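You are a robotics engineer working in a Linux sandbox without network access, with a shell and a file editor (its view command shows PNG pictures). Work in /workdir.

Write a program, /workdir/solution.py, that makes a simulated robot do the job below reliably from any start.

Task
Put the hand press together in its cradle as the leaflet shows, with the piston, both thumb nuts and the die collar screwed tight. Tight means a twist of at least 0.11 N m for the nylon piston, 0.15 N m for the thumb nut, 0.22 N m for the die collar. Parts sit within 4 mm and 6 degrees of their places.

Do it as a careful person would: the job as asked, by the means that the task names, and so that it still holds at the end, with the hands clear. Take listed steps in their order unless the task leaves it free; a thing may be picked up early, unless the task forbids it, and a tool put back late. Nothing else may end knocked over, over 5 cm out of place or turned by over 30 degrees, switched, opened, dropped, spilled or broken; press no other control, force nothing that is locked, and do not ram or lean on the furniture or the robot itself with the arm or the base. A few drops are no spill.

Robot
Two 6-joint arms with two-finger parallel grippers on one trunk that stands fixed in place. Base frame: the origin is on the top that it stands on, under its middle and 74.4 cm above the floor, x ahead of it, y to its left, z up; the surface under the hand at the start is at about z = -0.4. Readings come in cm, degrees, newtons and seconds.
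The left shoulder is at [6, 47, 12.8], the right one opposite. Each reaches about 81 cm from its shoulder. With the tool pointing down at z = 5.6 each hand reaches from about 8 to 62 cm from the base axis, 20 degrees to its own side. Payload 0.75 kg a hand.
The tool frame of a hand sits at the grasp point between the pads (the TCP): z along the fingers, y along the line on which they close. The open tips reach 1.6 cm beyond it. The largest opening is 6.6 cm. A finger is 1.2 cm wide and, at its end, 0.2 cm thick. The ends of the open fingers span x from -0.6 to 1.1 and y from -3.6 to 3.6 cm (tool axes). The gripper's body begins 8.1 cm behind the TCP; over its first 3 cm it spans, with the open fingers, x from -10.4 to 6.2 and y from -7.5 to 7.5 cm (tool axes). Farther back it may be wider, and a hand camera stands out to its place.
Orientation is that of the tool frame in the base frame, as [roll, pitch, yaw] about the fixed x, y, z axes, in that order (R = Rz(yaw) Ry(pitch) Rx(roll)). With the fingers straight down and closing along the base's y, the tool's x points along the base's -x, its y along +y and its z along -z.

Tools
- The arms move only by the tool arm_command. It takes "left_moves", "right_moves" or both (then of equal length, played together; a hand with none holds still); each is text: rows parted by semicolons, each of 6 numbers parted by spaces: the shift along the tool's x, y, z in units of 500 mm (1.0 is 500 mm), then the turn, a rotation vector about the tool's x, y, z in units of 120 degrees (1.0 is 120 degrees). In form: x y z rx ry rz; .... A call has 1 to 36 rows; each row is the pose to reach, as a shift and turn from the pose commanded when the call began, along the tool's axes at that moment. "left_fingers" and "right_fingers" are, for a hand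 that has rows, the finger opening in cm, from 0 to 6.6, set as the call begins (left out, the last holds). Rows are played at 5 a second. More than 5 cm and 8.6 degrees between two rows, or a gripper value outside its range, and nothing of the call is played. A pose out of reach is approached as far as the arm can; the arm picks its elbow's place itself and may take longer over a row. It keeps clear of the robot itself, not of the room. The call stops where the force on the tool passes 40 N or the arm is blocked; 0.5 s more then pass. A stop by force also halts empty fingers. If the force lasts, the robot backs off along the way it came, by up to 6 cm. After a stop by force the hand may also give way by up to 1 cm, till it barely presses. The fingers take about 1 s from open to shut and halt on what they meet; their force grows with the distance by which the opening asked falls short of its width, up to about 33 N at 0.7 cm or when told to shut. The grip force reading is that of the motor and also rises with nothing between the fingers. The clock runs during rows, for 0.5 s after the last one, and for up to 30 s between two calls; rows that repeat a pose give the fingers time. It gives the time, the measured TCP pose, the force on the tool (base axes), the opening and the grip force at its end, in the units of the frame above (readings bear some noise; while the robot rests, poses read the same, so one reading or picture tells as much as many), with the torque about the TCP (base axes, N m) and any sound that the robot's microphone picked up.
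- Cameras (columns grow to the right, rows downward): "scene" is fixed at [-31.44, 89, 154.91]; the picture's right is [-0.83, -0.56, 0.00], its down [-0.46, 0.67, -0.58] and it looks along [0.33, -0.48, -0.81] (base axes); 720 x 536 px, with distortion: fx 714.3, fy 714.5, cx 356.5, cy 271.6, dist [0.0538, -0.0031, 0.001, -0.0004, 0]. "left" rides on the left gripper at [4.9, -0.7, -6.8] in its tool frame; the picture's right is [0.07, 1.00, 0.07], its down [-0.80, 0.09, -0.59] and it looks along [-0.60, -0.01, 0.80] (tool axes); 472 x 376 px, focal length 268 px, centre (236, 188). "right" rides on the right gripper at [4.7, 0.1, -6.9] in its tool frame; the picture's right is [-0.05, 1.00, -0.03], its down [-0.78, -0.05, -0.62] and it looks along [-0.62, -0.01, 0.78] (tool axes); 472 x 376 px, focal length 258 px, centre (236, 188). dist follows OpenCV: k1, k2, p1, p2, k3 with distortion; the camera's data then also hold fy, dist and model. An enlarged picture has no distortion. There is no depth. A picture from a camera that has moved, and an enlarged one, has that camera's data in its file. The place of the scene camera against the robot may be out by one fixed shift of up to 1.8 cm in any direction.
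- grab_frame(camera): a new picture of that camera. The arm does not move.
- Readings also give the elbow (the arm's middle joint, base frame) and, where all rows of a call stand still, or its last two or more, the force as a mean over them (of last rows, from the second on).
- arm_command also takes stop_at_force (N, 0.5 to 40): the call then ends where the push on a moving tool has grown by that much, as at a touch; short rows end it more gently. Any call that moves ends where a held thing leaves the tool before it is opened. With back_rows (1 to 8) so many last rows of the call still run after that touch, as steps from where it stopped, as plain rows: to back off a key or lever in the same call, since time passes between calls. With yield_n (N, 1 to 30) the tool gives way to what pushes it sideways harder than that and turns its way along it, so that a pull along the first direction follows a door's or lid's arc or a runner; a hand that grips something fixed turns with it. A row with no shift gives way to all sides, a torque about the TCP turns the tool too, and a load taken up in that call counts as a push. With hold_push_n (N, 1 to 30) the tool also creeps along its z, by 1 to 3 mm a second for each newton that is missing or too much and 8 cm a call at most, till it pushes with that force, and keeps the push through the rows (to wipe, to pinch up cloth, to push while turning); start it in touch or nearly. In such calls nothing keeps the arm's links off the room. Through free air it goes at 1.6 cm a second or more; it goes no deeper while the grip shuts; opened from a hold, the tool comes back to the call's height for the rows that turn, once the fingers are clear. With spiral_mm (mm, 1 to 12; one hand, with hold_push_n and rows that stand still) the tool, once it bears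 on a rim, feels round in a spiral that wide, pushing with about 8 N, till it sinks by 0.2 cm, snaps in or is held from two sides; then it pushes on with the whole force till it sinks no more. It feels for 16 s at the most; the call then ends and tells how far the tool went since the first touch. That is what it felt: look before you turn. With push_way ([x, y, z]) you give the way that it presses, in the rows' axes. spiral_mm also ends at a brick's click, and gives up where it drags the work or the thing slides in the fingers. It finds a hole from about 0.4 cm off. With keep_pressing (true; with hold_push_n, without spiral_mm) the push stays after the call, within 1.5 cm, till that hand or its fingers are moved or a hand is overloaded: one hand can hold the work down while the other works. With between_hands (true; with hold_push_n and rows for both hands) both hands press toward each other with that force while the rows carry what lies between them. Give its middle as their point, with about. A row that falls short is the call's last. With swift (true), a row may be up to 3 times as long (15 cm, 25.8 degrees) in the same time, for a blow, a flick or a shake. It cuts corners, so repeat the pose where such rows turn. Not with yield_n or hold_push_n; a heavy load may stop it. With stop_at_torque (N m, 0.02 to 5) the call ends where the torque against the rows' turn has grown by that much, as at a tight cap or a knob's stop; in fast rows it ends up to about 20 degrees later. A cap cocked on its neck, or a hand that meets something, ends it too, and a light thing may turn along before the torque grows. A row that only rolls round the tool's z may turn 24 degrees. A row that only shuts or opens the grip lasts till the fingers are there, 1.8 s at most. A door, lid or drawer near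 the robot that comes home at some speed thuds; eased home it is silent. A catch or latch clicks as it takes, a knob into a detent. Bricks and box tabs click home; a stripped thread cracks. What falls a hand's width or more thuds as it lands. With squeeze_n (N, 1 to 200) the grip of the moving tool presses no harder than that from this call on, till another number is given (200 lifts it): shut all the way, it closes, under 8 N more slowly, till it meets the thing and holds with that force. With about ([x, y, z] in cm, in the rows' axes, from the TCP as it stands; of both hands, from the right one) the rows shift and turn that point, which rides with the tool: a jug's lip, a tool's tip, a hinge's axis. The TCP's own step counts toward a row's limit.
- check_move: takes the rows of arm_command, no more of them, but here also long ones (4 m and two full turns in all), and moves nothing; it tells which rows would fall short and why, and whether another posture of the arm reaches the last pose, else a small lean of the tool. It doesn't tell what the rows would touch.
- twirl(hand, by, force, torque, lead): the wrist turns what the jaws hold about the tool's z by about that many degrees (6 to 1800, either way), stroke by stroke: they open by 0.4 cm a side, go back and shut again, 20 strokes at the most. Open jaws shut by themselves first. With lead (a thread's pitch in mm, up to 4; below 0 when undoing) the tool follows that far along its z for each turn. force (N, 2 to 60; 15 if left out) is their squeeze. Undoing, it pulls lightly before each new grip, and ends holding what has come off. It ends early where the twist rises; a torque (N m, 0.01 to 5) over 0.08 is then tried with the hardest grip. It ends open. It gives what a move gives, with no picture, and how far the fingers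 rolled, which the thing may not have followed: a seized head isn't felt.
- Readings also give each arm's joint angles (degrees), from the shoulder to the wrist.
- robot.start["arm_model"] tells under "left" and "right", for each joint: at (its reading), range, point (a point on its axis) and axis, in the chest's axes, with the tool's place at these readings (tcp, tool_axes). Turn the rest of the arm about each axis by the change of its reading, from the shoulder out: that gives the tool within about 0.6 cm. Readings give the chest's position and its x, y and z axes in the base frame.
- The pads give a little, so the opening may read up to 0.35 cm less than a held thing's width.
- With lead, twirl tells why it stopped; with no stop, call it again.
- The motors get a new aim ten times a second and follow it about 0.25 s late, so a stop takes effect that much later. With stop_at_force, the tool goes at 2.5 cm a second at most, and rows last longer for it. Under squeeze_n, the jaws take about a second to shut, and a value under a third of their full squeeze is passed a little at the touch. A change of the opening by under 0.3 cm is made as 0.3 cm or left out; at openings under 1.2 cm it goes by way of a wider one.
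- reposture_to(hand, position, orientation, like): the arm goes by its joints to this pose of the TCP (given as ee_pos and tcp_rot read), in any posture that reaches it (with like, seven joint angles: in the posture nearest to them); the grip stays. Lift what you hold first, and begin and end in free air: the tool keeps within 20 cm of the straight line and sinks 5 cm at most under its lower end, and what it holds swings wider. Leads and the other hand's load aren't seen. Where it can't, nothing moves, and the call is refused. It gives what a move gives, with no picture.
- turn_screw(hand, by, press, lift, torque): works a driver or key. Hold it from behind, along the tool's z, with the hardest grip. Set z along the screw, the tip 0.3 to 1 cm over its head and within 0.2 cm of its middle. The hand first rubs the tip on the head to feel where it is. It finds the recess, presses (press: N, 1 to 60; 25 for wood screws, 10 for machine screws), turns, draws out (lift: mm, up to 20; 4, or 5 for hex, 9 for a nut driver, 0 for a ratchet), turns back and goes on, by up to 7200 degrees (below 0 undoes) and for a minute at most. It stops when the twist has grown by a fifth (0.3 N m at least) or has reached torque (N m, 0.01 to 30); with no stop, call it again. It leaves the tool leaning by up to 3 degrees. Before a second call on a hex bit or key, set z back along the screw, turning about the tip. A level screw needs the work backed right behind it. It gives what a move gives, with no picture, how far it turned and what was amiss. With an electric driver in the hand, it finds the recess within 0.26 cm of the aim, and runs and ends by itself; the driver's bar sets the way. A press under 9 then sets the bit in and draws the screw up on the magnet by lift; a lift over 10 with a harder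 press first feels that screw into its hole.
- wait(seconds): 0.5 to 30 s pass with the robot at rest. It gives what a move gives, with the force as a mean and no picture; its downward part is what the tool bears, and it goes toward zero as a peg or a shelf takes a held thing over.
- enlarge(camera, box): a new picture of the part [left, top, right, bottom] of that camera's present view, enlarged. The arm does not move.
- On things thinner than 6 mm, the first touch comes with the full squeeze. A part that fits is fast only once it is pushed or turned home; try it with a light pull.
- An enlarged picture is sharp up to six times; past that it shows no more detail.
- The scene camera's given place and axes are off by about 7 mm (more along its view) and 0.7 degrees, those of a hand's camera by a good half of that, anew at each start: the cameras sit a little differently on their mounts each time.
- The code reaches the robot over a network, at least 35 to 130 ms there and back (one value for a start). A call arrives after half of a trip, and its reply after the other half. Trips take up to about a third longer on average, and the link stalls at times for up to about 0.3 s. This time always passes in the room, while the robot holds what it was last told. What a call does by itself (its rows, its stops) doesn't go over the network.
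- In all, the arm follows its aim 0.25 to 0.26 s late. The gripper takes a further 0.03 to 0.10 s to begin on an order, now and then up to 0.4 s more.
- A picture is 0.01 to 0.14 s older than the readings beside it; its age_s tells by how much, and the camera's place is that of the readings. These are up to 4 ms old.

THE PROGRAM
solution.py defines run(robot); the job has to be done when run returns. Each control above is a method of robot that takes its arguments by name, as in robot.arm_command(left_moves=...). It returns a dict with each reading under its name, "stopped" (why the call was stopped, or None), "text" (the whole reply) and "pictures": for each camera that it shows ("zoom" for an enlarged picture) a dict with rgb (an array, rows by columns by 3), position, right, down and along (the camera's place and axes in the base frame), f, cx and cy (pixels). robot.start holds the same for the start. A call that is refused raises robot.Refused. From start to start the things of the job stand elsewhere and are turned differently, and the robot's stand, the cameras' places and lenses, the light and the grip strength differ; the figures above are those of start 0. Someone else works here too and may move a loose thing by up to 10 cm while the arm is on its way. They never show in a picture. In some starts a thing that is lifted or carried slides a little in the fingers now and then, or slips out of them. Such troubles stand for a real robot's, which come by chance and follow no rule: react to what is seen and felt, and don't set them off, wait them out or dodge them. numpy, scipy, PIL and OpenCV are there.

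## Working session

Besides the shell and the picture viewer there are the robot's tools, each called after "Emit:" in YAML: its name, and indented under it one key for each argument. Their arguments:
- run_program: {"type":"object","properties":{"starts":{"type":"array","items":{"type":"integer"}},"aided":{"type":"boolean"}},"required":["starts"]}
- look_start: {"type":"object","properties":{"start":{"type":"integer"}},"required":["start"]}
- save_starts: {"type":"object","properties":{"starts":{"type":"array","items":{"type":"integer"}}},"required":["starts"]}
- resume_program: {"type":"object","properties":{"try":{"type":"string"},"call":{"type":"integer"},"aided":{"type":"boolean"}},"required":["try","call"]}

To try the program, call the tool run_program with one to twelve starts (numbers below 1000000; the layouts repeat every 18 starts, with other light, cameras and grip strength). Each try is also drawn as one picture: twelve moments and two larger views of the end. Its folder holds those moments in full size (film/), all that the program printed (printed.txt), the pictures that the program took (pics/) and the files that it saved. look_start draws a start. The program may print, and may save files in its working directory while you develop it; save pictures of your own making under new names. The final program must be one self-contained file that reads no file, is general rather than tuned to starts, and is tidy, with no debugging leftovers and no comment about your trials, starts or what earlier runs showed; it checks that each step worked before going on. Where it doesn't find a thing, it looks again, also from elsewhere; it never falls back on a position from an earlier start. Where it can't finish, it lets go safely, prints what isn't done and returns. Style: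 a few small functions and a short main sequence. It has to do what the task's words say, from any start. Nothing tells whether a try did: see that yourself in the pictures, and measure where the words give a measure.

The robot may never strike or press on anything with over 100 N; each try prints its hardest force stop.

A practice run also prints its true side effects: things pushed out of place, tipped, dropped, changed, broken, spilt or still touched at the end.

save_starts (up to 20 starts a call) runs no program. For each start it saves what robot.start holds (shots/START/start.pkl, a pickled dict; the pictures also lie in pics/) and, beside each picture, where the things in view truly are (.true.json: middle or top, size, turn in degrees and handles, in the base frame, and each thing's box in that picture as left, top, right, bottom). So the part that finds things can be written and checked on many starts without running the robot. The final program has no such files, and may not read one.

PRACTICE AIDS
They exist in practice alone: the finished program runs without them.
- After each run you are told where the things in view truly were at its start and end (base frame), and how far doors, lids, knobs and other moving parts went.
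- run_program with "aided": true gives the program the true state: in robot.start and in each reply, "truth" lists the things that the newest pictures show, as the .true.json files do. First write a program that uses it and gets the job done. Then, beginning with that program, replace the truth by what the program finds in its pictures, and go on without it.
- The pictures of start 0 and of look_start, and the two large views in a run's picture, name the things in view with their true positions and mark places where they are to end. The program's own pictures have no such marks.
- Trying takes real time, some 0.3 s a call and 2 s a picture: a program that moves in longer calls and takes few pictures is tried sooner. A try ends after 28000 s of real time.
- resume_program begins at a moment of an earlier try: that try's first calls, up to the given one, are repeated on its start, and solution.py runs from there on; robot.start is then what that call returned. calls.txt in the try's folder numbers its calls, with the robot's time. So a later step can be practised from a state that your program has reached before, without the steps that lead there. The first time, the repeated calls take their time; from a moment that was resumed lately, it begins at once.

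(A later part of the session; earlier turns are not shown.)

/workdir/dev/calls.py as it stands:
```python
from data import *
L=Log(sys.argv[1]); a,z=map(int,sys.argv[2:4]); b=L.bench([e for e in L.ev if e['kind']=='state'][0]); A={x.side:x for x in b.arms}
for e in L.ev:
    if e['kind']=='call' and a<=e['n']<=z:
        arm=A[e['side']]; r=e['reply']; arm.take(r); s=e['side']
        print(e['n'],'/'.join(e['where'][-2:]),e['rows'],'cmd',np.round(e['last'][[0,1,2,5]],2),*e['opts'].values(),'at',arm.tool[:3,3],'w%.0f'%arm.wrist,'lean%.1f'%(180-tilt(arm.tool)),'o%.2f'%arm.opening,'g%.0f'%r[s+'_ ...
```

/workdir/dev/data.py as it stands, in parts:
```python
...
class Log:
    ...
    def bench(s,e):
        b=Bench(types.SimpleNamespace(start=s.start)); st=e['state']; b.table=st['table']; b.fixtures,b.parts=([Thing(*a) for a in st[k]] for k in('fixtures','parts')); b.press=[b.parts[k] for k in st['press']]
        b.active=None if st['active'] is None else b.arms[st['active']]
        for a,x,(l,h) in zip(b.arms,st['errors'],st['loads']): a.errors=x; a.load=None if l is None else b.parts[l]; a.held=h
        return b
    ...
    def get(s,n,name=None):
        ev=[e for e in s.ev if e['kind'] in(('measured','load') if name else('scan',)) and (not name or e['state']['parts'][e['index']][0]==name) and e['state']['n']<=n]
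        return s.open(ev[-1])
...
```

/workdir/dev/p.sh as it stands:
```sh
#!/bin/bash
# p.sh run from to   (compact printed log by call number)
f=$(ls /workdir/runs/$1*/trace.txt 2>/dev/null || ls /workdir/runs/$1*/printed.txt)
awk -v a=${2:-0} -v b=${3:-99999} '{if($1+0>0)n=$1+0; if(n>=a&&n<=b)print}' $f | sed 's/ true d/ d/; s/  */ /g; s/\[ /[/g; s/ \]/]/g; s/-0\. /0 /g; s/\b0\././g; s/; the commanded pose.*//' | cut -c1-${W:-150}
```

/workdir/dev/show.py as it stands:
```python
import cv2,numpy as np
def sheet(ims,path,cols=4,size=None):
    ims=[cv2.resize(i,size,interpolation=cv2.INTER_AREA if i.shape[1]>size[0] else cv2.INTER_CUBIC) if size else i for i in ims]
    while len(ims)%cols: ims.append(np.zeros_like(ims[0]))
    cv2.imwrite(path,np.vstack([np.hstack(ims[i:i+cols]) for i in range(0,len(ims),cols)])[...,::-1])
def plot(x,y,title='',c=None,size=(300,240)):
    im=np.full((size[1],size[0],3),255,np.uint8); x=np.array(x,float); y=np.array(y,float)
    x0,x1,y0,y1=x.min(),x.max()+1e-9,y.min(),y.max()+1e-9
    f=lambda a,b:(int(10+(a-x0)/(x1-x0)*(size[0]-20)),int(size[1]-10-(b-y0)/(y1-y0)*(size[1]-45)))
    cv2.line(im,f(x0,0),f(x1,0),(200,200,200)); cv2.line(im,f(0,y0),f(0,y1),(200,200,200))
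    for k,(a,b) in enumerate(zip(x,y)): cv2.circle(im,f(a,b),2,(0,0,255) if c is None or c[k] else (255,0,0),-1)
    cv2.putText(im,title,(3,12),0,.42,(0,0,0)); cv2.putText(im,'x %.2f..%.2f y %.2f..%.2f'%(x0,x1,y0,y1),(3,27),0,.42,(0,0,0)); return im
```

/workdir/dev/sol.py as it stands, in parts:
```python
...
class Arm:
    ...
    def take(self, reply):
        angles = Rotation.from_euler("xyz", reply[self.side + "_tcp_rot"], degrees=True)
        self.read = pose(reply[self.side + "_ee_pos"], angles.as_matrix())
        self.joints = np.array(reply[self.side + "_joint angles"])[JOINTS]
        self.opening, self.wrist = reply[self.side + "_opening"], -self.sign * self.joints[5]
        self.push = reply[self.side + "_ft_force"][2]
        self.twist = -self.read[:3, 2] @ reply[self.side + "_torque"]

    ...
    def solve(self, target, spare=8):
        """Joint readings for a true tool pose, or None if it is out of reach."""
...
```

```bash
cd /workdir && free -m; head -3 /tmp/mem.log; awk 'NR%12==0' /tmp/mem.log | head -24; grep -l "twirl" exp/* ; grep -l "spiral" exp/*; grep -h "tighten" runs/03*/printed.txt | sed 's/  */ /g; s/\b0\././g' | cut -c1-170
```

```text
               total        used        free      shared  buff/cache   available
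Mem:            3984         358        3280          13         593        3626
Swap:              0           0           0
11:43:54 Mem:            3984         350        3558          13         304        3634 1.21 0.76 0.32 2/130 4408
11:44:24 Mem:            3984         566        3325          13         321        3418 0.73 0.69 0.31 1/143 4449
11:44:54 Mem:            3984         747        3116          13         349        3237 0.59 0.66 0.31 2/151 4471
11:49:24 Mem:            3984        1993        1765          13         456        1990 6.06 3.16 1.35 1/157 4533
11:55:24 Mem:            3984        1991        1861          13         365        1992 0.14 1.05 0.95 2/158 4607
12:01:24 Mem:            3984        1984        1839          13         398        1999 0.67 0.51 0.71 1/157 4680
12:07:25 Mem:            3984        1639        2138          13         450        2345 0.34 0.51 0.65 2/153 4766
12:13:25 Mem:            3984        1371        2502          13         354        2612 0.14 0.35 0.53 2/149 4852
12:19:25 Mem:            3984        1376        2484          13         368        2608 0.50 0.23 0.40 2/147 4925
12:25:25 Mem:            3984        1380        2478          13         373        2604 0.06 0.10 0.27 2/147 4999
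12:31:26 Mem:            3984        1380        2456          13         398        2604 0.46 0.34 0.32 1/149 5073
12:37:26 Mem:            3984         896        2947          13         390        3088 0.09 0.15 0.23 1/140 5159
12:43:26 Mem:            3984         569        3287          13         377        3415 0.15 0.13 0.18 2/133 5257
12:49:26 Mem:            3984         373        3200          13         658        3611 0.05 0.11 0.16 1/127 5743
exp/e3.py
 457 592 tighten True [-. .41]
 481 625 tighten True [.01 .22]
1264 1635 tighten False [ .01 . .09 .02 .02 .03 .06 .03 .04 .06 .07 .02 .06 .05 -.02 .09 . .04 .02 .08 .01]
1291 1670 tighten False [-.01 .07 .08 .05 .04 .02 .08 .02 .05 .07 .05 .1 .02 .04 .04 .05 .1 .09 .06 .01 .06]
1318 1704 tighten False [-.01 .04 .08 .01 .1 .01 .06 .07 -. .06 .02 -.01 .06 .06 .01 .02 .09 -.01 -. .07 .03]
1345 1738 tighten False [-.03 .04 .03 .05 .05 .01 .1 .03 .08 .01 .07 .07 .08 -.02 .01 .08 -. .07 .08 .07 .03]
1372 1773 tighten False [ .04 .06 .02 .01 .06 . .08 .08 .08 .01 .1 .02 .06 -. .08 .01 .05 .03 .02 .04 .03]
1399 1807 tighten False [ .02 . -.02 .07 .01 .02 -.03 .01 -.01 .02 .04 .07 .03 -.04 .04 .06 .02 .11 .04 .12 .19]
1413 1826 tighten True [-. .01 .05 .01 .08 .14 .15 .25]
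1714 2265 tighten False [ .05 .03 -.01 .02 . . .03 .05 .05 . .06 .03 .02 .09 .08 .03 .03 .04 .06 .08 .07]
1742 2300 tighten False [.03 .01 .08 .06 .06 .06 .09 .07 .1 .06 .05 .04 .05 .05 .06 .04 .11 .04 .06 .02 .05]
1771 2336 tighten False [.05 .03 .07 .09 .06 .08 .08 .05 .06 .1 .07 .05 .04 .09 .09 . .07 .12 .1 .07 .07]
1799 2372 tighten False [.03 .05 .08 .06 .08 .07 .06 .05 .05 .04 .06 .02 .08 .03 .02 .08 .05 .08 .06 .04 .08]
1826 2406 tighten False [.06 .1 .08 .06 .03 .07 .07 .04 .08 .05 .08 .09 .09 .06 .03 .06 .06 .08 .05 .08 .04]
1853 2440 tighten False [ .03 .04 .09 .06 .06 .08 .09 .07 .09 .08 .06 .08 .06 .08 .08 .03 .08 .06 .09 -.02 .1 ]
1880 2475 tighten True [.08 .05 .09 .06 .06 .07 .05 .02 .08 .05 .07 .09 .08 .06 .14 .18 .19 .25 .3 .26 .3 ]
2137 2873 tighten True [. .18 .17 .25 .36]
 466 597 tighten True [ .01 .04 -.01 .17 .2 .23 .26]
1044 1370 tighten True [ .01 -.01 .03 .13 .18 .23 .14 .19 .27 .31]
1100 1412 tighten True [ .01 -.01 .01 .3 .33]
1392 1848 tighten True [.03 .02 .01 .14 .13 .19 .21 .22 .3 .33]
1718 2346 tighten True [-.01 .01 .01 .37 .46]
 597 651 tighten True [.04 .02 .07 .17 .18 .19 .25 .28]
1308 1484 tighten False [. .05 . .09 .06 .17 .19 .21 .25 .25 .28 .22 .11 .05 .06 .08 .04 .12 .18 .22 .11 .12]
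1340 1523 tighten False [-.04 .07 -.04 .03 .04 .08 .17 .17 .19 .23 .26 .24 .15 -.03 .04 .02 .04 .15 .17 .16 .33 .35]
1372 1562 tighten False [ .03 -. .04 .1 .01 -.03 .02 .08 .1 .18 .18 .25 .26 .24 .26 .14 .19 -.02 .07 .11 .19 .16]
1389 1582 tighten True [-.01 -. .01 .22 .23 .3 .34]
1697 2010 tighten False [ .03 -.02 .04 .01 .03 -.01 .03 . .02 -. .1 .01 -.03 -.02 -.01 .06 .1 .02 .08 .02 .01 .05]
1719 2036 tighten True [ .01 -.03 -.05 .01 .03 . -.01 -.01 .06 .13 .1 .12 .15 .17 .27 .31]
1922 2307 tighten False [ .07 -.03 .04 .12 .21 .28 .36 .4 .35 .11 .12 .19 .27 .28 .15 -.05 -.01 .07 .19 .14 .01 .01]
1954 2351 tighten False [ . . -.02 -.02 .01 .02 -.02 .05 -.02 -.02 .04 -.01 .01 -.02 .01 -.04 -.02 .04 -.02 .03 -.02 -.02]
1982 2392 tighten False [ . .02 -.01 .02 .04 . .03 .04 .07 .04 .05 -.01 .04 -. -.01 .06 .03 .03 .02 -.03 .03 .03]
 501 648 tighten False [ .08 .08 .12 .05 .03 -. -. .02 .02 .01 .02 .02 .02 -.03 .03 . -.02 -.03 .03 -. .01 .02]
 533 695 tighten False [ .01 .04 .14 .03 . -. . . -.02 .03 -.07 .02 .01 .04 -.03 .04 -. .01 -.01 -.02 -.02 .03]
 563 738 tighten False [ .1 .1 .11 .01 -.03 . -.02 -.02 .02 -. .01 -. .02 . . . -.01 -.02 -.02 -.02 .03 . ]
 595 785 tighten False [ .07 .21 .19 .02 -.02 .02 .03 .02 -.01 .01 -.03 -.01 .02 . .04 -.01 .02 .01 .04 .03 -.03 .02]
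 627 832 tighten False [-.01 .16 .17 .01 .03 .01 .02 . -.01 .01 -.02 -.02 .02 .02 .02 -. .03 .02 .01 .03 .01 .04]
4656 1125 tighten True [.06 .05 .05 .15 .2 .17 .2 .25 .21 .2 .31 .3 ]
5427 2123 tighten True [ .02 .01 -.01 . .03 . .07 .13 .22 .26 .26]
5907 2797 tighten True [-.01 .02 -.01 -.02 .04 .09 .16 .22 .25 .26]
 465 567 tighten True [-.04 -.01 .01 .21 .23]
1208 1450 tighten True [-.02 -.02 -. .21 .23 .3 ]
1526 1890 tighten True [ .03 -.02 -.02 .23 .27 .24 .14 -.09 . -.03 .06 .05 .12 .28 .33]
3712 2652 tighten True [ .02 . -.03 .17 .22 .31 .36 .42]
```

```bash
cd /workdir/dev && cat > /tmp/q1.py <<'E'
from data import *
for run in ('038_start144','038_start145','038_start146','038_start152','038_start154','038_start160'):
    L=Log(run); b=L.bench([e for e in L.ev if e['kind']=='state'][0]); A={x.side:x for x in b.arms}
    dn=[];up=[];twg=[];twf=[];twr=[]; prev={}
    for e in L.ev:
        if e['kind']!='call': continue
        a=A[e['side']]; z0=a.read[2,3]; a.take(e['reply']); w=e['where']; dz=a.read[2,3]-z0
        if 'sink' in w and dz<-.4 and 'press_home' not in w: dn.append(a.push)
        if 'withdraw' in w and dz>1: up.append(a.push)
        if w[-2:]==['grip','play'] or w[-1]=='grip':
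            if 'screw' in w and e['opts'].get(e['side']+'_fingers',0)>1: twg.append(a.twist)
        if 'roll' in w and 'screw' in w and 'tighten' not in w: (twf if e['last'][5]>0 else twr).append(a.twist)
    p=lambda v:np.percentile(v,[2,16,50,84,98]) if v else None
    print(run,'down',p(dn),'up',p(up)); print('     twist open',p(twg),'fw',p(twf),'bk',p(twr))
E
PYTHONPATH=. python3 /tmp/q1.py
```

```text
Traceback (most recent call last):
  File "/tmp/q1.py", line 1, in <module>
    from data import *
  File "/workdir/dev/data.py", line 3, in <module>
    from sol import *
  File "/workdir/dev/sol.py", line 9, in <module>
    import cv2
ModuleNotFoundError: No module named 'cv2'
```

```bash
cd /workdir/dev && echo $PYTHONPATH; cp /tmp/q1.py q1.py; python3 q1.py; cat ../exp/e3.py | head -40
```

```text
038_start144 down [-0.14  0.42  1.8   3.12  5.65] up [-6.7  -5.72 -4.6  -3.7  -2.69]
     twist open [-0.04 -0.01  0.01  0.03  0.04] fw [-0.04 -0.    0.03  0.06  0.08] bk [-0.06 -0.03 -0.    0.02  0.12]
038_start145 down [1.1  1.42 2.05 3.03 3.3 ] up [-6.46 -5.84 -4.8  -3.86 -3.4 ]
     twist open None fw None bk None
038_start146 down [0.6  1.43 2.6  3.74 8.34] up [-6.74 -5.9  -4.95 -4.2  -1.62]
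     twist open [-0.05 -0.02  0.02  0.05  0.07] fw [-0.05  0.    0.04  0.07  0.24] bk [-0.06 -0.04 -0.01  0.02  0.09]
038_start152 down [1.78 2.05 2.6  3.58 3.84] up [-6.15 -5.8  -5.15 -4.66 -4.17]
     twist open [-0.05 -0.01  0.01  0.03  0.04] fw [-0.1  -0.06 -0.04  0.01  0.02] bk [-0.11 -0.    0.03  0.06  0.11]
038_start154 down [0.03 1.2  2.3  3.2  5.37] up [-6.58 -5.75 -4.9  -4.5  -3.69]
     twist open [-0.06 -0.01  0.01  0.04  0.06] fw [-0.04  0.01  0.04  0.07  0.1 ] bk [-0.06 -0.04 -0.01  0.02  0.07]
038_start160 down [0.3 1.5 2.4 3.6 5.4] up [-7.34 -6.08 -5.   -3.96 -2.48]
     twist open [-0.04 -0.02  0.01  0.03  0.06] fw [-0.04 -0.01  0.03  0.06  0.07] bk [-0.07 -0.03 -0.01  0.02  0.1 ]
def run(robot):
    arms,z,things=setup(robot,108); L,R=arms['left'],arms['right']
    th={t.name:t for t in things}; cr,pi=th['cradle'],level(th['piston']); s=cr.size
    c,g=pickle.load(open('/workdir/runs/009_start108/state.pkl','rb')); cr=cr.at(c); bar=th['pale bar'].at(g)
    go(L,pose([24,44,26],DOWN),opening=WIDE)
    others=[t for t in things if t.name not in('piston','pale bar')]+[Thing('robot',pose([0,0,z]),1)]
    spot=np.array([21,-19,z]); best=[]
    for spin in (0,180):
        for lean in (-75,-65,-55,-45,45,55,65,75):
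            G=grasp_on(pi,spin,lean); T=pi.pose@G
            if T[2,2]>0: continue
            c1=clearance(apply(T,hand_points(3.6)),others,z); q=R.solve(T)
            for yaw in range(0,360,30):
                U=pose(spot,rz(yaw))@G; c2=clearance(apply(U,hand_points(3.6)),others,z); q2=R.solve(U)
                if q is not None and q2 is not None and min(c1,c2)>.1: best.append((abs(q[3])+abs(q2[3])+abs(q[5]-q2[5])/3,spin,lean,yaw,c1,c2,q,q2))
    best.sort(key=lambda b:b[0]); print(len(best),best[:3]); _,spin,lean,yaw,*_=best[0]; G=grasp_on(pi,spin,lean)
    go(R,raised(pi.pose@G,7),18,WIDE); pi=level(look(R,pi,G,[],'piston'))
    held=pick(R,pi,G,'piston')
    goal=pose(spot,rz(yaw)); go(R,raised(goal@inv(held),3),16); held=inhand(R,pi,held,'upright')
    R.settle(raised(goal@inv(held),1.2),.1); say(R,'over')
    R.move(raised(goal@inv(held),-.8),pace=.3,stop_at_force=6); say(R,'down'); print(v6(inv(goal)@R.tool@held))
    pi=pi.at(R.tool@held); R.grip(4.5); R.move(raised(R.tool,5))
    pi=pi.at(pose(pi.pose[:3,3])); G=grasp_on(pi,0)
    go(R,raised(pi.pose@G,7),16,WIDE); pi=look(R,pi,G,[],'stands',[.5,.5,.2,1,1,1,.001]); pi=pi.at(pose(pi.pose[:3,3]))
    held=pick(R,pi,G,'piston')
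    for yaw in (-40,40,0):
        goal=pose(bar.outer([0,0,2.5]),rz(yaw)); go(R,raised(goal@inv(held),2.5),18); held=inhand(R,pi,held,'over')
        p=pi.at(R.tool@held); v=R.wide_view(); b=fit(bar,[v],[.3,.3,.15,.2,.2,.5,.001],[.4,.2,.1],[p,cr]); print('bar',v6(inv(bar.pose)@b.pose),b.match); snap(v,[b,p],'bar'); bar=b
    goal=pose(bar.outer([0,0,2.5]),rz(0)); R.settle(raised(goal@inv(held),.6),.04); say(R,'ready'); print(v6(inv(goal)@R.tool@held))
    pickle.dump((cr.pose,bar.pose,held),open('state.pkl','wb'))
    R.move(raised(goal@inv(held),-1.6),pace=.25,stop_at_force=6); say(R,'down'); print(v6(inv(goal)@R.tool@held))
    for k in range(3):
        extra(R.take(robot.twirl(hand='right',by=360,force=15,torque=.16,lead=1.5))); say(R,'twirl'); print(v6(inv(goal)@R.tool@held))
    R.move(raised(R.tool,4),WIDE); v=R.wide_view(); p=fit(pi.at(goal),[v],[.3,.3,1,2,2,1,.001],[1,.6,.4,.2,.1]); snap(v,[p,bar],'end'); print(v6(inv(goal)@p.pose))
```

```bash
cd /workdir && grep -l twirl runs/*/printed.txt; grep -h -i -B1 -A1 twirl runs/01[0-2]*/printed.txt | cut -c1-330 | head -20; python3 dev/calls.py 038_start152 440 480 2>/dev/null | cut -c1-150 || true
```

```text
runs/012_start108/printed.txt
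    fingers rolled: 164.0 | strokes: 4
twirl      t235 [28.83 -1.68 10.49] F [3.2 6.3 1.1] M [-0.11  0.13  0.03] open 6.59 
[  0.24   0.21  -1.42   0.96   1.24 -89.88]
    fingers rolled: 61.0 | strokes: 3 | stopped: the arm has no room for the strokes
twirl      t265 [28.51 -1.86 10.35] F [0.6 0.4 0.7] M [-0.04  0.1   0.03] open 2.04 the arm has no room for the strokes
[ -0.13  -0.02  -1.57  -0.08   1.27 -97.87]
    fingers rolled: 205.0 | strokes: 5 | stopped: the arm has no room for the strokes
twirl      t305 [28.54 -1.85 10.55] F [ 0.8  2.  -0.4] M [-0.17 -0.03  0.  ] open 2.04 the arm has no room for the strokes
[ -0.16  -0.05  -1.36  -0.59   1.45 -86.16]
440 screw/grip 4 cmd [0. 0. 0. 0.] 200 2.897694938885679 at [24.89  8.08 11.73] w155 lean0.4 o2.88 g0 F [ 3 -7  0] tw0.03 
441 screw/roll 18 cmd [ 0.   0.   0.  50.4] at [24.83  8.07 11.81] w-155 lean0.4 o2.88 g0 F [ 1 -2 -1] tw-0.02 
442 move/follow 2 cmd [ 0.14 -0.11  0.   -0.56] at [24.83  8.07 11.81] w-155 lean0.3 o2.88 g0 F [ 1 -1 -2] tw-0.00 
443 move/follow 2 cmd [ 0.15 -0.11  0.   -0.15] at [24.85  7.95 11.8 ] w-155 lean0.1 o2.88 g0 F [ 0  0 -2] tw-0.00 
444 screw/grip 4 cmd [0. 0. 0. 0.] 6 0.0 at [24.86  7.94 11.81] w-156 lean0.1 o2.08 g6 F [-2  3  1] tw0.01 
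445 screw/roll 23 cmd [  0.    0.    0.  -49.5] at [24.96  7.87 11.85] w155 lean0.3 o2.08 g6 F [ 2 -3  0] tw0.06 
446 screw/grip 4 cmd [0. 0. 0. 0.] 200 2.897694938885679 at [24.96  7.87 11.85] w155 lean0.4 o2.88 g0 F [ 0 -1 -3] tw0.03 
447 screw/roll 18 cmd [ 0.  0.  0. 50.] at [24.98  7.88 11.85] w-155 lean0.3 o2.88 g0 F [ 0  1 -4] tw-0.04 
448 screw/grip 4 cmd [0. 0. 0. 0.] 6 0.0 at [24.97  7.88 11.85] w-155 lean0.3 o2.08 g6 F [ 2 -4  0] tw0.02 
449 screw/roll 23 cmd [  0.    0.    0.  -50.3] at [24.94  7.84 11.87] w154 lean0.4 o2.08 g6 F [ 2 -2  1] tw0.06 
450 screw/grip 4 cmd [0. 0. 0. 0.] 200 2.897694938885679 at [24.98  7.76 11.84] w155 lean0.6 o2.88 g0 F [ 3 -5  0] tw0.03 
451 screw/roll 18 cmd [ 0.   0.   0.  50.3] at [24.95  7.85 11.88] w-155 lean0.3 o2.88 g0 F [ 2 -2 -2] tw0.02 
452 move/follow 2 cmd [-0.07  0.04  0.4  -0.39] at [25.    7.78 11.89] w-155 lean0.5 o2.88 g0 F [1 0 0] tw-0.03 
453 move/follow 2 cmd [-0.14  0.08  0.41  0.03] at [25.02  7.71 11.81] w-155 lean0.8 o2.88 g0 F [ 1 -3  2] tw0.03 
454 move/follow 2 cmd [-0.21  0.1   0.32  0.04] at [24.91  7.93 11.6 ] w-155 lean0.3 o2.88 g0 F [-1  0  1] tw0.01 
455 screw/grip 4 cmd [0. 0. 0. 0.] 6 0.0 at [24.86  7.99 11.5 ] w-155 lean0.1 o2.08 g6 F [0 1 1] tw-0.03 
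456 screw/roll 23 cmd [  0.    0.    0.  -49.9] at [24.95  8.14 11.41] w154 lean0.3 o2.11 g5 F [-1  2  0] tw0.02 
457 screw/grip 4 cmd [0. 0. 0. 0.] 200 2.897694938885679 at [24.96  8.09 11.38] w155 lean0.1 o2.88 g0 F [ 2 -4  2] tw-0.00 
458 screw/roll 18 cmd [ 0.   0.   0.  50.2] at [24.86  8.26 11.34] w-155 lean0.8 o2.88 g0 F [-2  8 -2] tw-0.02 
459 move/follow 2 cmd [ 0.34 -0.08 -0.01 -0.32] at [24.87  8.06 11.33] w-155 lean0.1 o2.88 g0 F [-2  6 -1] tw-0.00 
460 move/follow 2 cmd [ 0.14 -0.06 -0.01 -0.19] at [24.88  8.02 11.35] w-156 lean0.0 o2.88 g0 F [-3  8  0] tw0.01 
461 screw/grip 4 cmd [0. 0. 0. 0.] 6 0.0 at [24.94  7.9  11.32] w-156 lean0.1 o2.08 g6 F [-3  6 -1] tw0.00 
462 screw/roll 23 cmd [  0.    0.    0.  -49.4] at [24.72  8.32 11.53] w3 lean1.2 o0.43 g0 F [0 1 1] tw-0.02 stopped in row 12 (left hand): the held t
463 screw/grip 4 cmd [0. 0. 0. 0.] 200 2.897694938885679 at [24.6   8.29 11.51] w3 lean1.2 o2.91 g0 F [-1  1 -2] tw-0.03 
464 screw/roll 10 cmd [   0.     0.     0.  -158.2] at [22.87  7.2  11.75] w-154 lean1.2 o2.85 g0 F [-4 -8  5] tw-0.14 
465 move/follow 4 cmd [-0.87 -1.99  0.47 -2.49] at [23.13  7.19 11.76] w-155 lean1.0 o2.73 g0 F [-9 -8 10] tw-0.10 
466 move/follow 4 cmd [-0.83 -1.75  0.48 -1.36] at [24.05  7.26 11.99] w-154 lean1.4 o2.73 g0 F [-14  -8  14] tw-0.13 
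467 move/follow 3 cmd [-0.73 -0.82  0.69 -1.61] at [24.74  7.27 12.15] w-154 lean1.8 o2.73 g0 F [-14  -5  17] tw-0.16 
468 move/follow 3 cmd [-0.68 -0.12  0.82 -0.99] at [29.69 11.3   9.99] w-156 lean3.1 o2.91 g0 F [1 0 1] tw-0.02 
469 move/follow 9 cmd [ 2.8   5.   -1.87  7.5 ] at [25.39  8.85  9.9 ] w-155 lean2.8 o2.94 g1 F [ 2  4 -2] tw0.11 
470 screw/grip 4 cmd [0. 0. 0. 0.] 6 0.0 at [26.2   9.17 10.05] w-156 lean2.7 o0.00 g2 F [ 7 -1 -1] tw0.14 
471 screw/roll 23 cmd [  0.    0.    0.  -49.5] at [26.14  9.28 11.03] w155 lean2.1 o0.00 g0 F [ 2 10  8] tw0.13 
472 screw/grip 4 cmd [0. 0. 0. 0.] 200 2.897694938885679 at [26.87  9.88 11.11] w156 lean2.6 o2.67 g0 F [ 2 13  8] tw-0.06 
473 screw/roll 18 cmd [ 0.   0.   0.  49.1] at [23.77  7.83 10.93] w-154 lean1.1 o2.88 g0 F [-5  5  0] tw-0.04 
474 move/follow 3 cmd [-0.18 -1.18 -0.33 -1.94] at [23.98  7.86 10.99] w-156 lean1.0 o2.79 g0 F [-7  3  1] tw0.03 
475 move/follow 3 cmd [-0.1  -0.97 -0.28 -0.53] at [24.13  7.87 11.02] w-155 lean0.9 o2.76 g0 F [-10   6  -1] tw0.00 
476 move/follow 3 cmd [-0.08 -0.82 -0.26 -0.53] at [27.35  8.67 11.56] w-155 lean1.0 o2.91 g0 F [-1  2 -1] tw0.02 
477 move/follow 5 cmd [0.69 2.44 0.09 2.85] at [25.47  7.82 11.29] w-155 lean0.9 o2.91 g0 F [ 4 -5  3] tw0.04 
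478 move/follow 2 cmd [-0.1   0.52 -0.05  0.64] at [25.08  7.93 11.25] w-155 lean0.3 o2.91 g0 F [ 4 -6  1] tw0.05 
479 r/roll 3 cmd [0.  0.  0.  2.9] at [25.13  7.99 11.24] w-152 lean0.2 o2.91 g1 F [ 4 -2  2] tw0.08 
480 r/roll 3 cmd [0.  0.  0.  2.9] at [25.12  8.09 11.25] w-150 lean0.4 o2.91 g0 F [ 3 -1  2] tw0.08 
```

```bash
cd /workdir && for r in 144 146 154 160; do echo $r; W=130 dev/p.sh 038_start$r | grep -A2 "tighten True" | grep -v tighten | grep see| sed 's/ d\[.*//' ; done
```

```text
144
 486 606 see r piston 3 m0.58 at [28.52 -1.81 8.36] moved [.01 . .08] tilt .3
 486 606 see r pale bar 3 m0.81 at [28.53 -1.87 4.97] moved [.01 0 -.02] tilt .7
1066 1382 see r nut 3 m0.39 at [28.76 3.26 8.03] moved [.1 .24 -.64] tilt 14.0
1066 1382 see r dark bar 3 m0.63 at [28.61 -1.21 7.31] moved [.04 .68 -.01] tilt 1.3
1122 1424 see r nut 3 m0.69 at [28.77 3.73 8.69] moved [-.04 .46 .09] tilt 3.7
1122 1424 see r dark bar 3 m0.74 at [28.66 -1.16 7.34] moved [.05 .06 .03] tilt .9
1414 1860 see r nut 3 m0.67 at [28.48 -6.32 8.62] moved [-.01 -.17 -.11] tilt .8
1414 1860 see r dark bar 3 m0.77 at [28.64 -1.44 7.32] moved [-.01 -.16 -.03] tilt .1
1738 2356 see r collar 3 m0.66 at [28.62 -1.58 12.38] moved [.06 .05 .03] tilt .5
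1738 2356 see r dark bar 3 m0.73 at [28.65 -1.61 7.32] moved [.04 .04 .02] tilt .2
146
 616 660 see r piston 3 m0.43 at [27.19 -14.62 8.9] moved [-.06 .04 .11] tilt .6
 616 660 see r pale bar 3 m0.73 at [27.23 -14.67 5.52] moved [-.04 .04 .03] tilt 1.7
1411 1593 see r nut 3 m0.64 at [26.64 -9.36 9.14] moved [.13 .39 -.08] tilt 1.2
1411 1593 see r dark bar 3 m0.64 at [27.28 -14.28 7.82] moved [.08 .38 .] tilt 1.3
1741 2048 see r nut 3 m0.62 at [27.95 -19.15 9.2] moved [-.03 -.03 -.11] tilt 1.8
1741 2048 see r dark bar 3 m0.67 at [27.3 -14.28 7.83] moved [-.02 -.01 -.03] tilt .3
154
4675 1133 see l piston 3 m0.67 at [29.9 10.96 8.29] moved [.02 0 .11] tilt .3
4675 1133 see l pale bar 3 m0.88 at [29.91 10.96 4.88] moved [.02 -.01 -.02] tilt .8
5450 2136 see l nut 3 m0.69 at [29.76 15.74 8.61] moved [.03 -.07 .02] tilt 1.1
5450 2136 see l dark bar 3 m0.76 at [29.9 10.86 7.25] moved [.01 -.03 .04] tilt .3
5930 2809 see l nut 3 m0.71 at [30.06 5.96 8.58] moved [.02 0 -.02] tilt 1.3
5930 2809 see l dark bar 3 m0.79 at [29.93 10.85 7.22] moved [.03 -.01 .01] tilt .0
160
 485 577 see l piston 3 m0.44 at [28.42 6.78 8.] moved [-.09 -.2 .01] tilt .3
 485 577 see l pale bar 3 m0.78 at [28.39 6.79 4.71] moved [-.09 -.2 -.05] tilt 1.2
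1231 1464 see l nut 3 m0.66 at [29.11 11.53 8.31] moved [.03 -.02 -.02] tilt 2.6
1231 1464 see l dark bar 3 m0.69 at [28.45 6.78 7.05] moved [-.02 .04 .01] tilt .8
1548 1903 see r nut 3 m0.67 at [27.92 2.52 8.38] moved [.13 .56 -.01] tilt 1.3
1548 1903 see r dark bar 3 m0.62 at [28.59 7.28 7.08] moved [.12 .59 .] tilt .0
3732 2662 see l collar 3 m0.54 at [28.54 7.3 11.95] moved [-.02 .05 -.08] tilt .5 
3732 2662 see l dark bar 3 m0.65 at [28.54 7.31 7.01] moved [-.01 .04 -.07] tilt .5
```

```bash
cd /workdir && W=130 dev/p.sh 038_start144 700 1070 | grep -v hand | tail -8; python3 dev/calls.py 038_start144 800 1046 | grep -v "grip\|follow\| r/roll" | awk 'NR%4==0' | sed 's/cmd.*at//; s/  */ /g' | cut -c1-100;  python3 dev/calls.py 038_start144 1005 1046 | sed 's/  */ /g; s/200 2.8[0-9]*//' | cut -c1-130
```

```text
 791 984 see r nut 3 m0.65 at [28.66 3.03 9.21] moved [-.01 .04 -.11] tilt 1.3 d[0 . .] tilt 0 yaw -107.0
 791 984 see r dark bar 3 m0.80 at [28.57 -1.89 7.32] moved [-.03 .01 -.04] tilt .3 d[0 . .] tilt 0 yaw -90.0
 791 984 begun nut [.01 -.04 .54] tilt 1.3 yaw 32.0
1044 1370 tighten True [.01 -.01 .03 .13 .18 .23 .14 .19 .27 .31]
1066 1382 see r nut 3 m0.39 at [28.76 3.26 8.03] moved [.1 .24 -.64] tilt 14.0 d[.1 -.4 -.7] tilt 0 yaw -63.0
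1066 1382 see r dark bar 3 m0.63 at [28.61 -1.21 7.31] moved [.04 .68 -.01] tilt 1.3 d[. .1 .] tilt 0 yaw -90.0
1066 1382 finish nut False [-.6 -.1 -.62] tilt 14.0 yaw 37.0
1066 1382 attempt
808 screw/roll 6 [28.58 2.99 11.14] w-58 lean0.1 o2.86 g0 F [-4 -9 -3] tw0.01 
826 screw/roll 6 [28.52 2.98 10.06] w-58 lean0.4 o2.79 g0 F [ 2 4 -1] tw0.00 
843 screw/roll 6 [28.59 3.16 10.34] w-58 lean0.1 o2.82 g0 F [1 2 0] tw0.00 
857 screw/roll 6 [28.64 3.03 10.73] w-58 lean0.2 o2.84 g0 F [ 2 4 -2] tw-0.02 
875 screw/roll 6 [28.72 2.98 10.78] w-58 lean0.2 o2.88 g0 F [-1 -3 -4] tw0.01 
893 screw/roll 6 [28.77 3.18 10.92] w-58 lean0.6 o2.82 g0 F [-4 -7 -2] tw-0.03 
904 screw/roll 6 [28.49 3.08 10.58] w-58 lean0.2 o2.86 g0 F [-3 -9 -3] tw-0.00 
915 screw/roll 6 [28.61 3.04 10.37] w-57 lean0.3 o2.86 g0 F [-4 -9 -2] tw-0.01 
925 screw/roll 6 [28.7 3.13 10.47] w-58 lean0.1 o2.88 g0 F [2 4 2] tw0.00 
942 screw/roll 6 [28.56 3.08 10.88] w-58 lean0.2 o2.88 g0 F [-2 -2 -4] tw-0.03 
956 screw/roll 6 [28.46 3.06 10.45] w-58 lean0.1 o2.79 g0 F [-1 -2 0] tw0.01 
966 screw/roll 6 [28.69 2.96 10.15] w-58 lean0.2 o2.84 g0 F [2 1 0] tw0.00 
978 screw/roll 6 [28.77 3.26 10.63] w-58 lean0.7 o2.86 g0 F [ 4 10 2] tw0.00 
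992 screw/roll 6 [28.68 3.02 10.22] w-57 lean0.1 o2.86 g0 F [ 1 0 -1] tw0.02 
1002 screw/roll 6 [28.69 3.09 10.52] w-58 lean0.3 o2.88 g0 F [0 0 1] tw0.02 
1014 screw/roll 6 [28.65 2.96 10.38] w-58 lean0.1 o2.88 g0 F [-2 -3 0] tw-0.02 
1026 screw/roll 6 [28.66 2.99 9.98] w-58 lean0.2 o2.79 g0 F [0 2 0] tw-0.01 
1005 screw/grip 4 cmd [0. 0. 0. 0.] 6 0.0 at [28.95 2.83 10.33] w-55 lean0.2 o1.89 g7 F [-2 -8 -1] tw0.03 
1006 screw/roll 7 cmd [ 0. 0. 0. 66.83] at [28.37 2.97 10.29] w11 lean0.4 o1.89 g7 F [2 5 6] tw0.03 
1007 screw/grip 4 cmd [0. 0. 0. 0.]  at [28.49 3. 10.29] w12 lean0.2 o2.79 g0 F [ 0 -1 0] tw0.00 
1008 screw/roll 6 cmd [ 0. 0. 0. -69.57] at [28.54 2.96 10.32] w-58 lean0.2 o2.79 g0 F [-1 -1 -1] tw-0.01 
1009 move/follow 2 cmd [ 0.01 -0.14 0. 2.33] at [28.64 3.19 10.38] w-56 lean0.5 o2.79 g0 F [2 3 1] tw0.01 
1010 move/follow 2 cmd [0.15 0.07 0.06 0.42] at [28.56 3.01 10.38] w-56 lean0.0 o2.79 g0 F [-2 -4 -1] tw0.03 
1011 screw/grip 4 cmd [0. 0. 0. 0.] 6 0.0 at [28.82 2.96 10.38] w-55 lean0.1 o1.98 g5 F [1 2 1] tw-0.02 
1012 screw/roll 7 cmd [ 0. 0. 0. 67.13] at [28.34 3.06 10.4 ] w12 lean0.2 o1.98 g5 F [-1 3 1] tw0.04 
1013 screw/grip 4 cmd [0. 0. 0. 0.]  at [28.61 2.92 10.38] w12 lean0.2 o2.88 g0 F [-2 -6 -1] tw-0.03 
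1014 screw/roll 6 cmd [ 0. 0. 0. -69.87] at [28.65 2.96 10.38] w-58 lean0.1 o2.88 g0 F [-2 -3 0] tw-0.02 
1015 move/follow 2 cmd [-0.06 -0.04 -0. 2.23] at [28.68 3.02 10.53] w-56 lean0.1 o2.88 g0 F [ -6 -10 -2] tw-0.02 
1016 move/follow 2 cmd [-0.02 0.01 0.15 0.43] at [28.7 3.06 10.53] w-56 lean0.2 o2.88 g0 F [1 2 0] tw0.01 
1017 move/follow 2 cmd [0. 0.05 0.15 0.42] at [28.7 3.05 10.49] w-55 lean0.2 o2.88 g0 F [-3 -5 0] tw-0.02 
1018 screw/grip 4 cmd [0. 0. 0. 0.] 6 0.0 at [28.9 2.94 10.32] w-55 lean0.1 o1.89 g5 F [ -4 -10 0] tw0.04 
1019 screw/roll 7 cmd [ 0. 0. 0. 66.63] at [28.35 2.95 10.17] w12 lean0.8 o1.87 g4 F [-3 -2 2] tw0.07 
1020 screw/grip 4 cmd [0. 0. 0. 0.]  at [28.49 3.05 10.18] w12 lean0.5 o2.86 g0 F [-1 -3 1] tw0.04 
1021 screw/roll 6 cmd [ 0. 0. 0. -69.97] at [28.6 3.05 9.92] w-58 lean0.2 o2.86 g0 F [0 2 0] tw-0.03 
1022 move/follow 2 cmd [ 0.05 -0.04 0. 2.32] at [28.6 3.02 10. ] w-56 lean0.4 o2.86 g0 F [-4 -8 -2] tw0.03 
1023 screw/grip 4 cmd [0. 0. 0. 0.] 6 0.0 at [28.86 2.9 10.02] w-56 lean0.3 o1.98 g8 F [-3 -8 0] tw-0.00 
1024 screw/roll 7 cmd [ 0. 0. 0. 67.83] at [28.2 2.79 9.98] w11 lean1.4 o1.80 g4 F [-4 -9 2] tw0.23 
1025 screw/grip 4 cmd [0. 0. 0. 0.]  at [28.53 2.96 10.01] w12 lean0.5 o2.79 g0 F [ 0 -2 0] tw0.01 
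1026 screw/roll 6 cmd [ 0. 0. 0. -69.87] at [28.66 2.99 9.98] w-58 lean0.2 o2.79 g0 F [0 2 0] tw-0.01 
1027 move/follow 2 cmd [-0.03 -0.02 -0. 2.32] at [28.66 2.99 9.98] w-56 lean0.3 o2.79 g0 F [-1 0 1] tw-0.00 
1028 screw/grip 4 cmd [0. 0. 0. 0.] 6 0.0 at [28.87 2.89 10. ] w-56 lean0.3 o1.96 g7 F [1 1 2] tw0.01 
1029 screw/roll 7 cmd [ 0. 0. 0. 67.43] at [28.24 2.42 10. ] w5 lean2.0 o1.14 g0 F [-3 -7 -1] tw0.03 stopped in row 7 (right hand)
1030 screw/grip 4 cmd [0. 0. 0. 0.]  at [28.27 2.42 10.02] w5 lean2.0 o2.86 g0 F [2 4 1] tw0.04 
1031 screw/roll 6 cmd [ 0. 0. 0. -62.87] at [28.8 2.08 9.97] w-52 lean2.3 o2.93 g1 F [-1 0 6] tw-0.80 
1032 move/follow 3 cmd [-0.91 -0.32 -0.04 1.92] at [28.62 3.04 10.01] w-55 lean0.3 o2.88 g0 F [1 1 0] tw-0.02 
1033 move/follow 2 cmd [ 0.03 -0.03 0.04 4.91] at [28.55 3.08 10.01] w-51 lean0.2 o2.90 g1 F [-3 -8 -3] tw-0.02 
1034 r/roll 3 cmd [0. 0. 0. 2.9] at [28.51 3.1 10.01] w-48 lean0.2 o2.88 g1 F [-2 -7 -2] tw0.01 
1035 r/roll 3 cmd [0. 0. 0. 2.9] at [28.46 3.1 10.02] w-45 lean0.1 o2.88 g1 F [-2 -7 -2] tw-0.01 
1036 r/roll 3 cmd [0. 0. 0. 2.9] at [28.42 3.2 10.02] w-42 lean0.3 o2.88 g0 F [1 1 0] tw0.03 
1037 tighten/grip 4 cmd [0. 0. 0. 0.] 200 0.0 at [28.89 3.04 10.01] w-42 lean0.4 o1.87 g28 F [ 1 -1 0] tw0.04 
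1038 r/roll 3 cmd [0. 0. 0. 2.9] at [28.86 2.95 10.05] w-40 lean0.2 o1.87 g28 F [ -3 -12 0] tw0.13 
1039 r/roll 3 cmd [0. 0. 0. 2.9] at [28.86 3. 9.96] w-37 lean0.3 o1.85 g28 F [4 6 3] tw0.18 
1040 r/roll 3 cmd [0. 0. 0. 2.9] at [28.85 2.99 9.93] w-35 lean0.3 o1.87 g28 F [ 0 -5 1] tw0.23 
1041 r/roll 3 cmd [0. 0. 0. 2.9] at [28.83 2.9 9.92] w-31 lean0.1 o1.83 g28 F [6 7 5] tw0.14 
1042 r/roll 3 cmd [0. 0. 0. 2.9] at [28.83 2.9 9.92] w-28 lean0.1 o1.83 g28 F [4 2 4] tw0.19 
1043 r/roll 3 cmd [0. 0. 0. 2.9] at [28.82 2.9 9.92] w-26 lean0.1 o1.83 g28 F [6 9 7] tw0.27 
1044 r/roll 3 cmd [0. 0. 0. 2.9] at [28.79 2.91 9.92] w-23 lean0.2 o1.83 g28 F [3 2 5] tw0.31 
1045 screw/grip 4 cmd [0. 0. 0. 0.]  at [28.31 3.11 10.04] w-21 lean0.1 o2.86 g1 F [ -3 -10 -2] tw0.01 
1046 move/follow 5 cmd [-0.01 -0.05 -3. 0.09] at [28.3 3.18 13.22] w-22 lean0.3 o2.84 g0 F [ -5 -13 -2] tw-0.03 
```

```bash
cd /workdir/dev && cat > q2.py <<'E'
from data import *
L=Log(sys.argv[1]); a,z=map(int,sys.argv[2:4]); b=L.bench([e for e in L.ev if e['kind']=='state'][0]); A={x.side:x for x in b.arms}
out=[];g=None
for e in L.ev:
    if e['kind']=='call' and a<=e['n']<=z:
        arm=A[e['side']]; arm.take(e['reply']); w=e['where']
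        if w[-2:]==['screw','grip'] and e['opts'][e['side']+'_fingers']==0: g=arm.tool
        elif w[-2:]==['screw','roll'] and g is not None:
            h=arm.tool; M=np.array([g[:2,1],h[:2,1]]); p=np.linalg.solve(M,[g[:2,1]@g[:2,3],h[:2,1]@h[:2,3]]); out.append('%d(%.2f %.2f z%.1f)'%(e['n'],*p,h[2,3])); g=None
print(' '.join(out),'elbow',arm.joints[2])
E
python3 q2.py 038_start144 795 1030; python3 q2.py 038_start160 1290 1526;  python3 q2.py 038_start160 950 1208
```

```text
801(28.59 3.04 z11.0) 806(28.54 3.05 z11.1) 815(28.51 3.25 z10.6) 824(28.61 3.30 z10.2) 832(28.54 3.35 z10.5) 841(28.60 3.28 z10.6) 850(28.51 3.29 z10.4) 855(28.62 3.25 z10.7) 864(28.58 3.22 z10.6) 873(28.57 3.29 z10.7) 882(28.61 3.35 z10.9) 891(28.66 3.31 z10.7) 896(28.55 3.31 z10.5) 902(28.61 3.37 z10.6) 907(28.63 3.32 z10.6) 913(28.56 3.31 z10.2) 918(28.59 3.29 z10.2) 923(28.54 3.31 z10.4) 931(28.55 3.25 z10.4) 940(28.49 3.29 z10.6) 947(28.56 3.26 z10.4) 954(28.57 3.34 z10.4) 959(28.57 3.33 z10.4) 964(28.59 3.33 z10.1) 969(28.57 3.31 z10.0) 976(28.59 3.43 z10.5) 985(28.60 3.37 z9.9) 990(28.59 3.41 z10.0) 995(28.58 3.35 z10.2) 1000(28.57 3.33 z10.4) 1006(28.62 3.35 z10.3) 1012(28.55 3.38 z10.4) 1019(28.63 3.37 z10.2) 1024(28.56 3.35 z10.0) 1029(28.65 3.22 z10.0) elbow 47.7
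1318(27.72 1.91 z10.1) 1325(27.76 1.99 z10.3) 1330(27.78 1.96 z10.4) 1338(27.76 1.94 z10.5) 1343(27.75 1.94 z10.5) 1350(27.72 1.89 z10.2) 1356(27.77 1.95 z10.2) 1361(27.73 1.92 z10.3) 1366(27.78 1.94 z10.2) 1371(27.76 1.94 z10.4) 1377(27.77 1.94 z10.1) 1386(27.74 2.03 z9.9) 1395(27.81 2.00 z9.9) 1404(27.75 1.91 z10.0) 1409(27.71 1.92 z10.1) 1414(27.72 1.92 z10.1) 1419(27.77 1.95 z10.1) 1424(27.72 1.91 z10.2) 1433(27.76 1.94 z10.0) 1442(27.76 1.99 z10.1) 1447(27.80 1.97 z10.0) 1453(27.77 1.97 z10.0) 1460(27.77 2.00 z10.3) 1466(27.76 1.95 z9.8) 1471(27.74 2.00 z9.7) 1476(27.79 2.07 z9.9) 1481(27.78 2.08 z9.8) 1486(27.73 2.12 z9.9) 1491(27.71 2.19 z9.9) 1498(27.69 2.22 z9.9) 1507(27.83 2.31 z10.1) elbow 54.7
1050(29.03 11.56 z10.0) 1055(29.04 11.55 z10.1) 1060(29.07 11.52 z10.1) 1065(29.13 11.54 z10.0) 1070(29.17 11.57 z10.0) 1075(29.13 11.54 z10.0) 1080(29.13 11.55 z10.0) 1085(29.11 11.56 z10.0) 1090(29.06 11.56 z10.1) 1095(29.08 11.57 z10.1) 1100(29.11 11.59 z10.1) 1105(29.11 11.57 z10.1) 1110(29.10 11.57 z10.1) 1115(29.10 11.56 z10.2) 1120(29.12 11.55 z10.3) 1128(29.06 11.59 z10.0) 1133(29.09 11.61 z9.9) 1138(29.11 11.53 z9.8) 1143(29.13 11.53 z9.8) 1148(29.11 11.52 z9.8) 1153(29.07 11.58 z9.7) 1158(29.09 11.53 z9.7) 1163(29.06 11.53 z9.7) 1168(29.06 11.54 z9.7) 1173(29.07 11.61 z9.6) 1178(29.10 11.60 z9.6) 1183(29.06 11.60 z9.6) 1188(29.09 11.56 z9.6) 1193(29.06 11.56 z9.6) 1198(29.13 11.53 z9.6) elbow 93.8
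```

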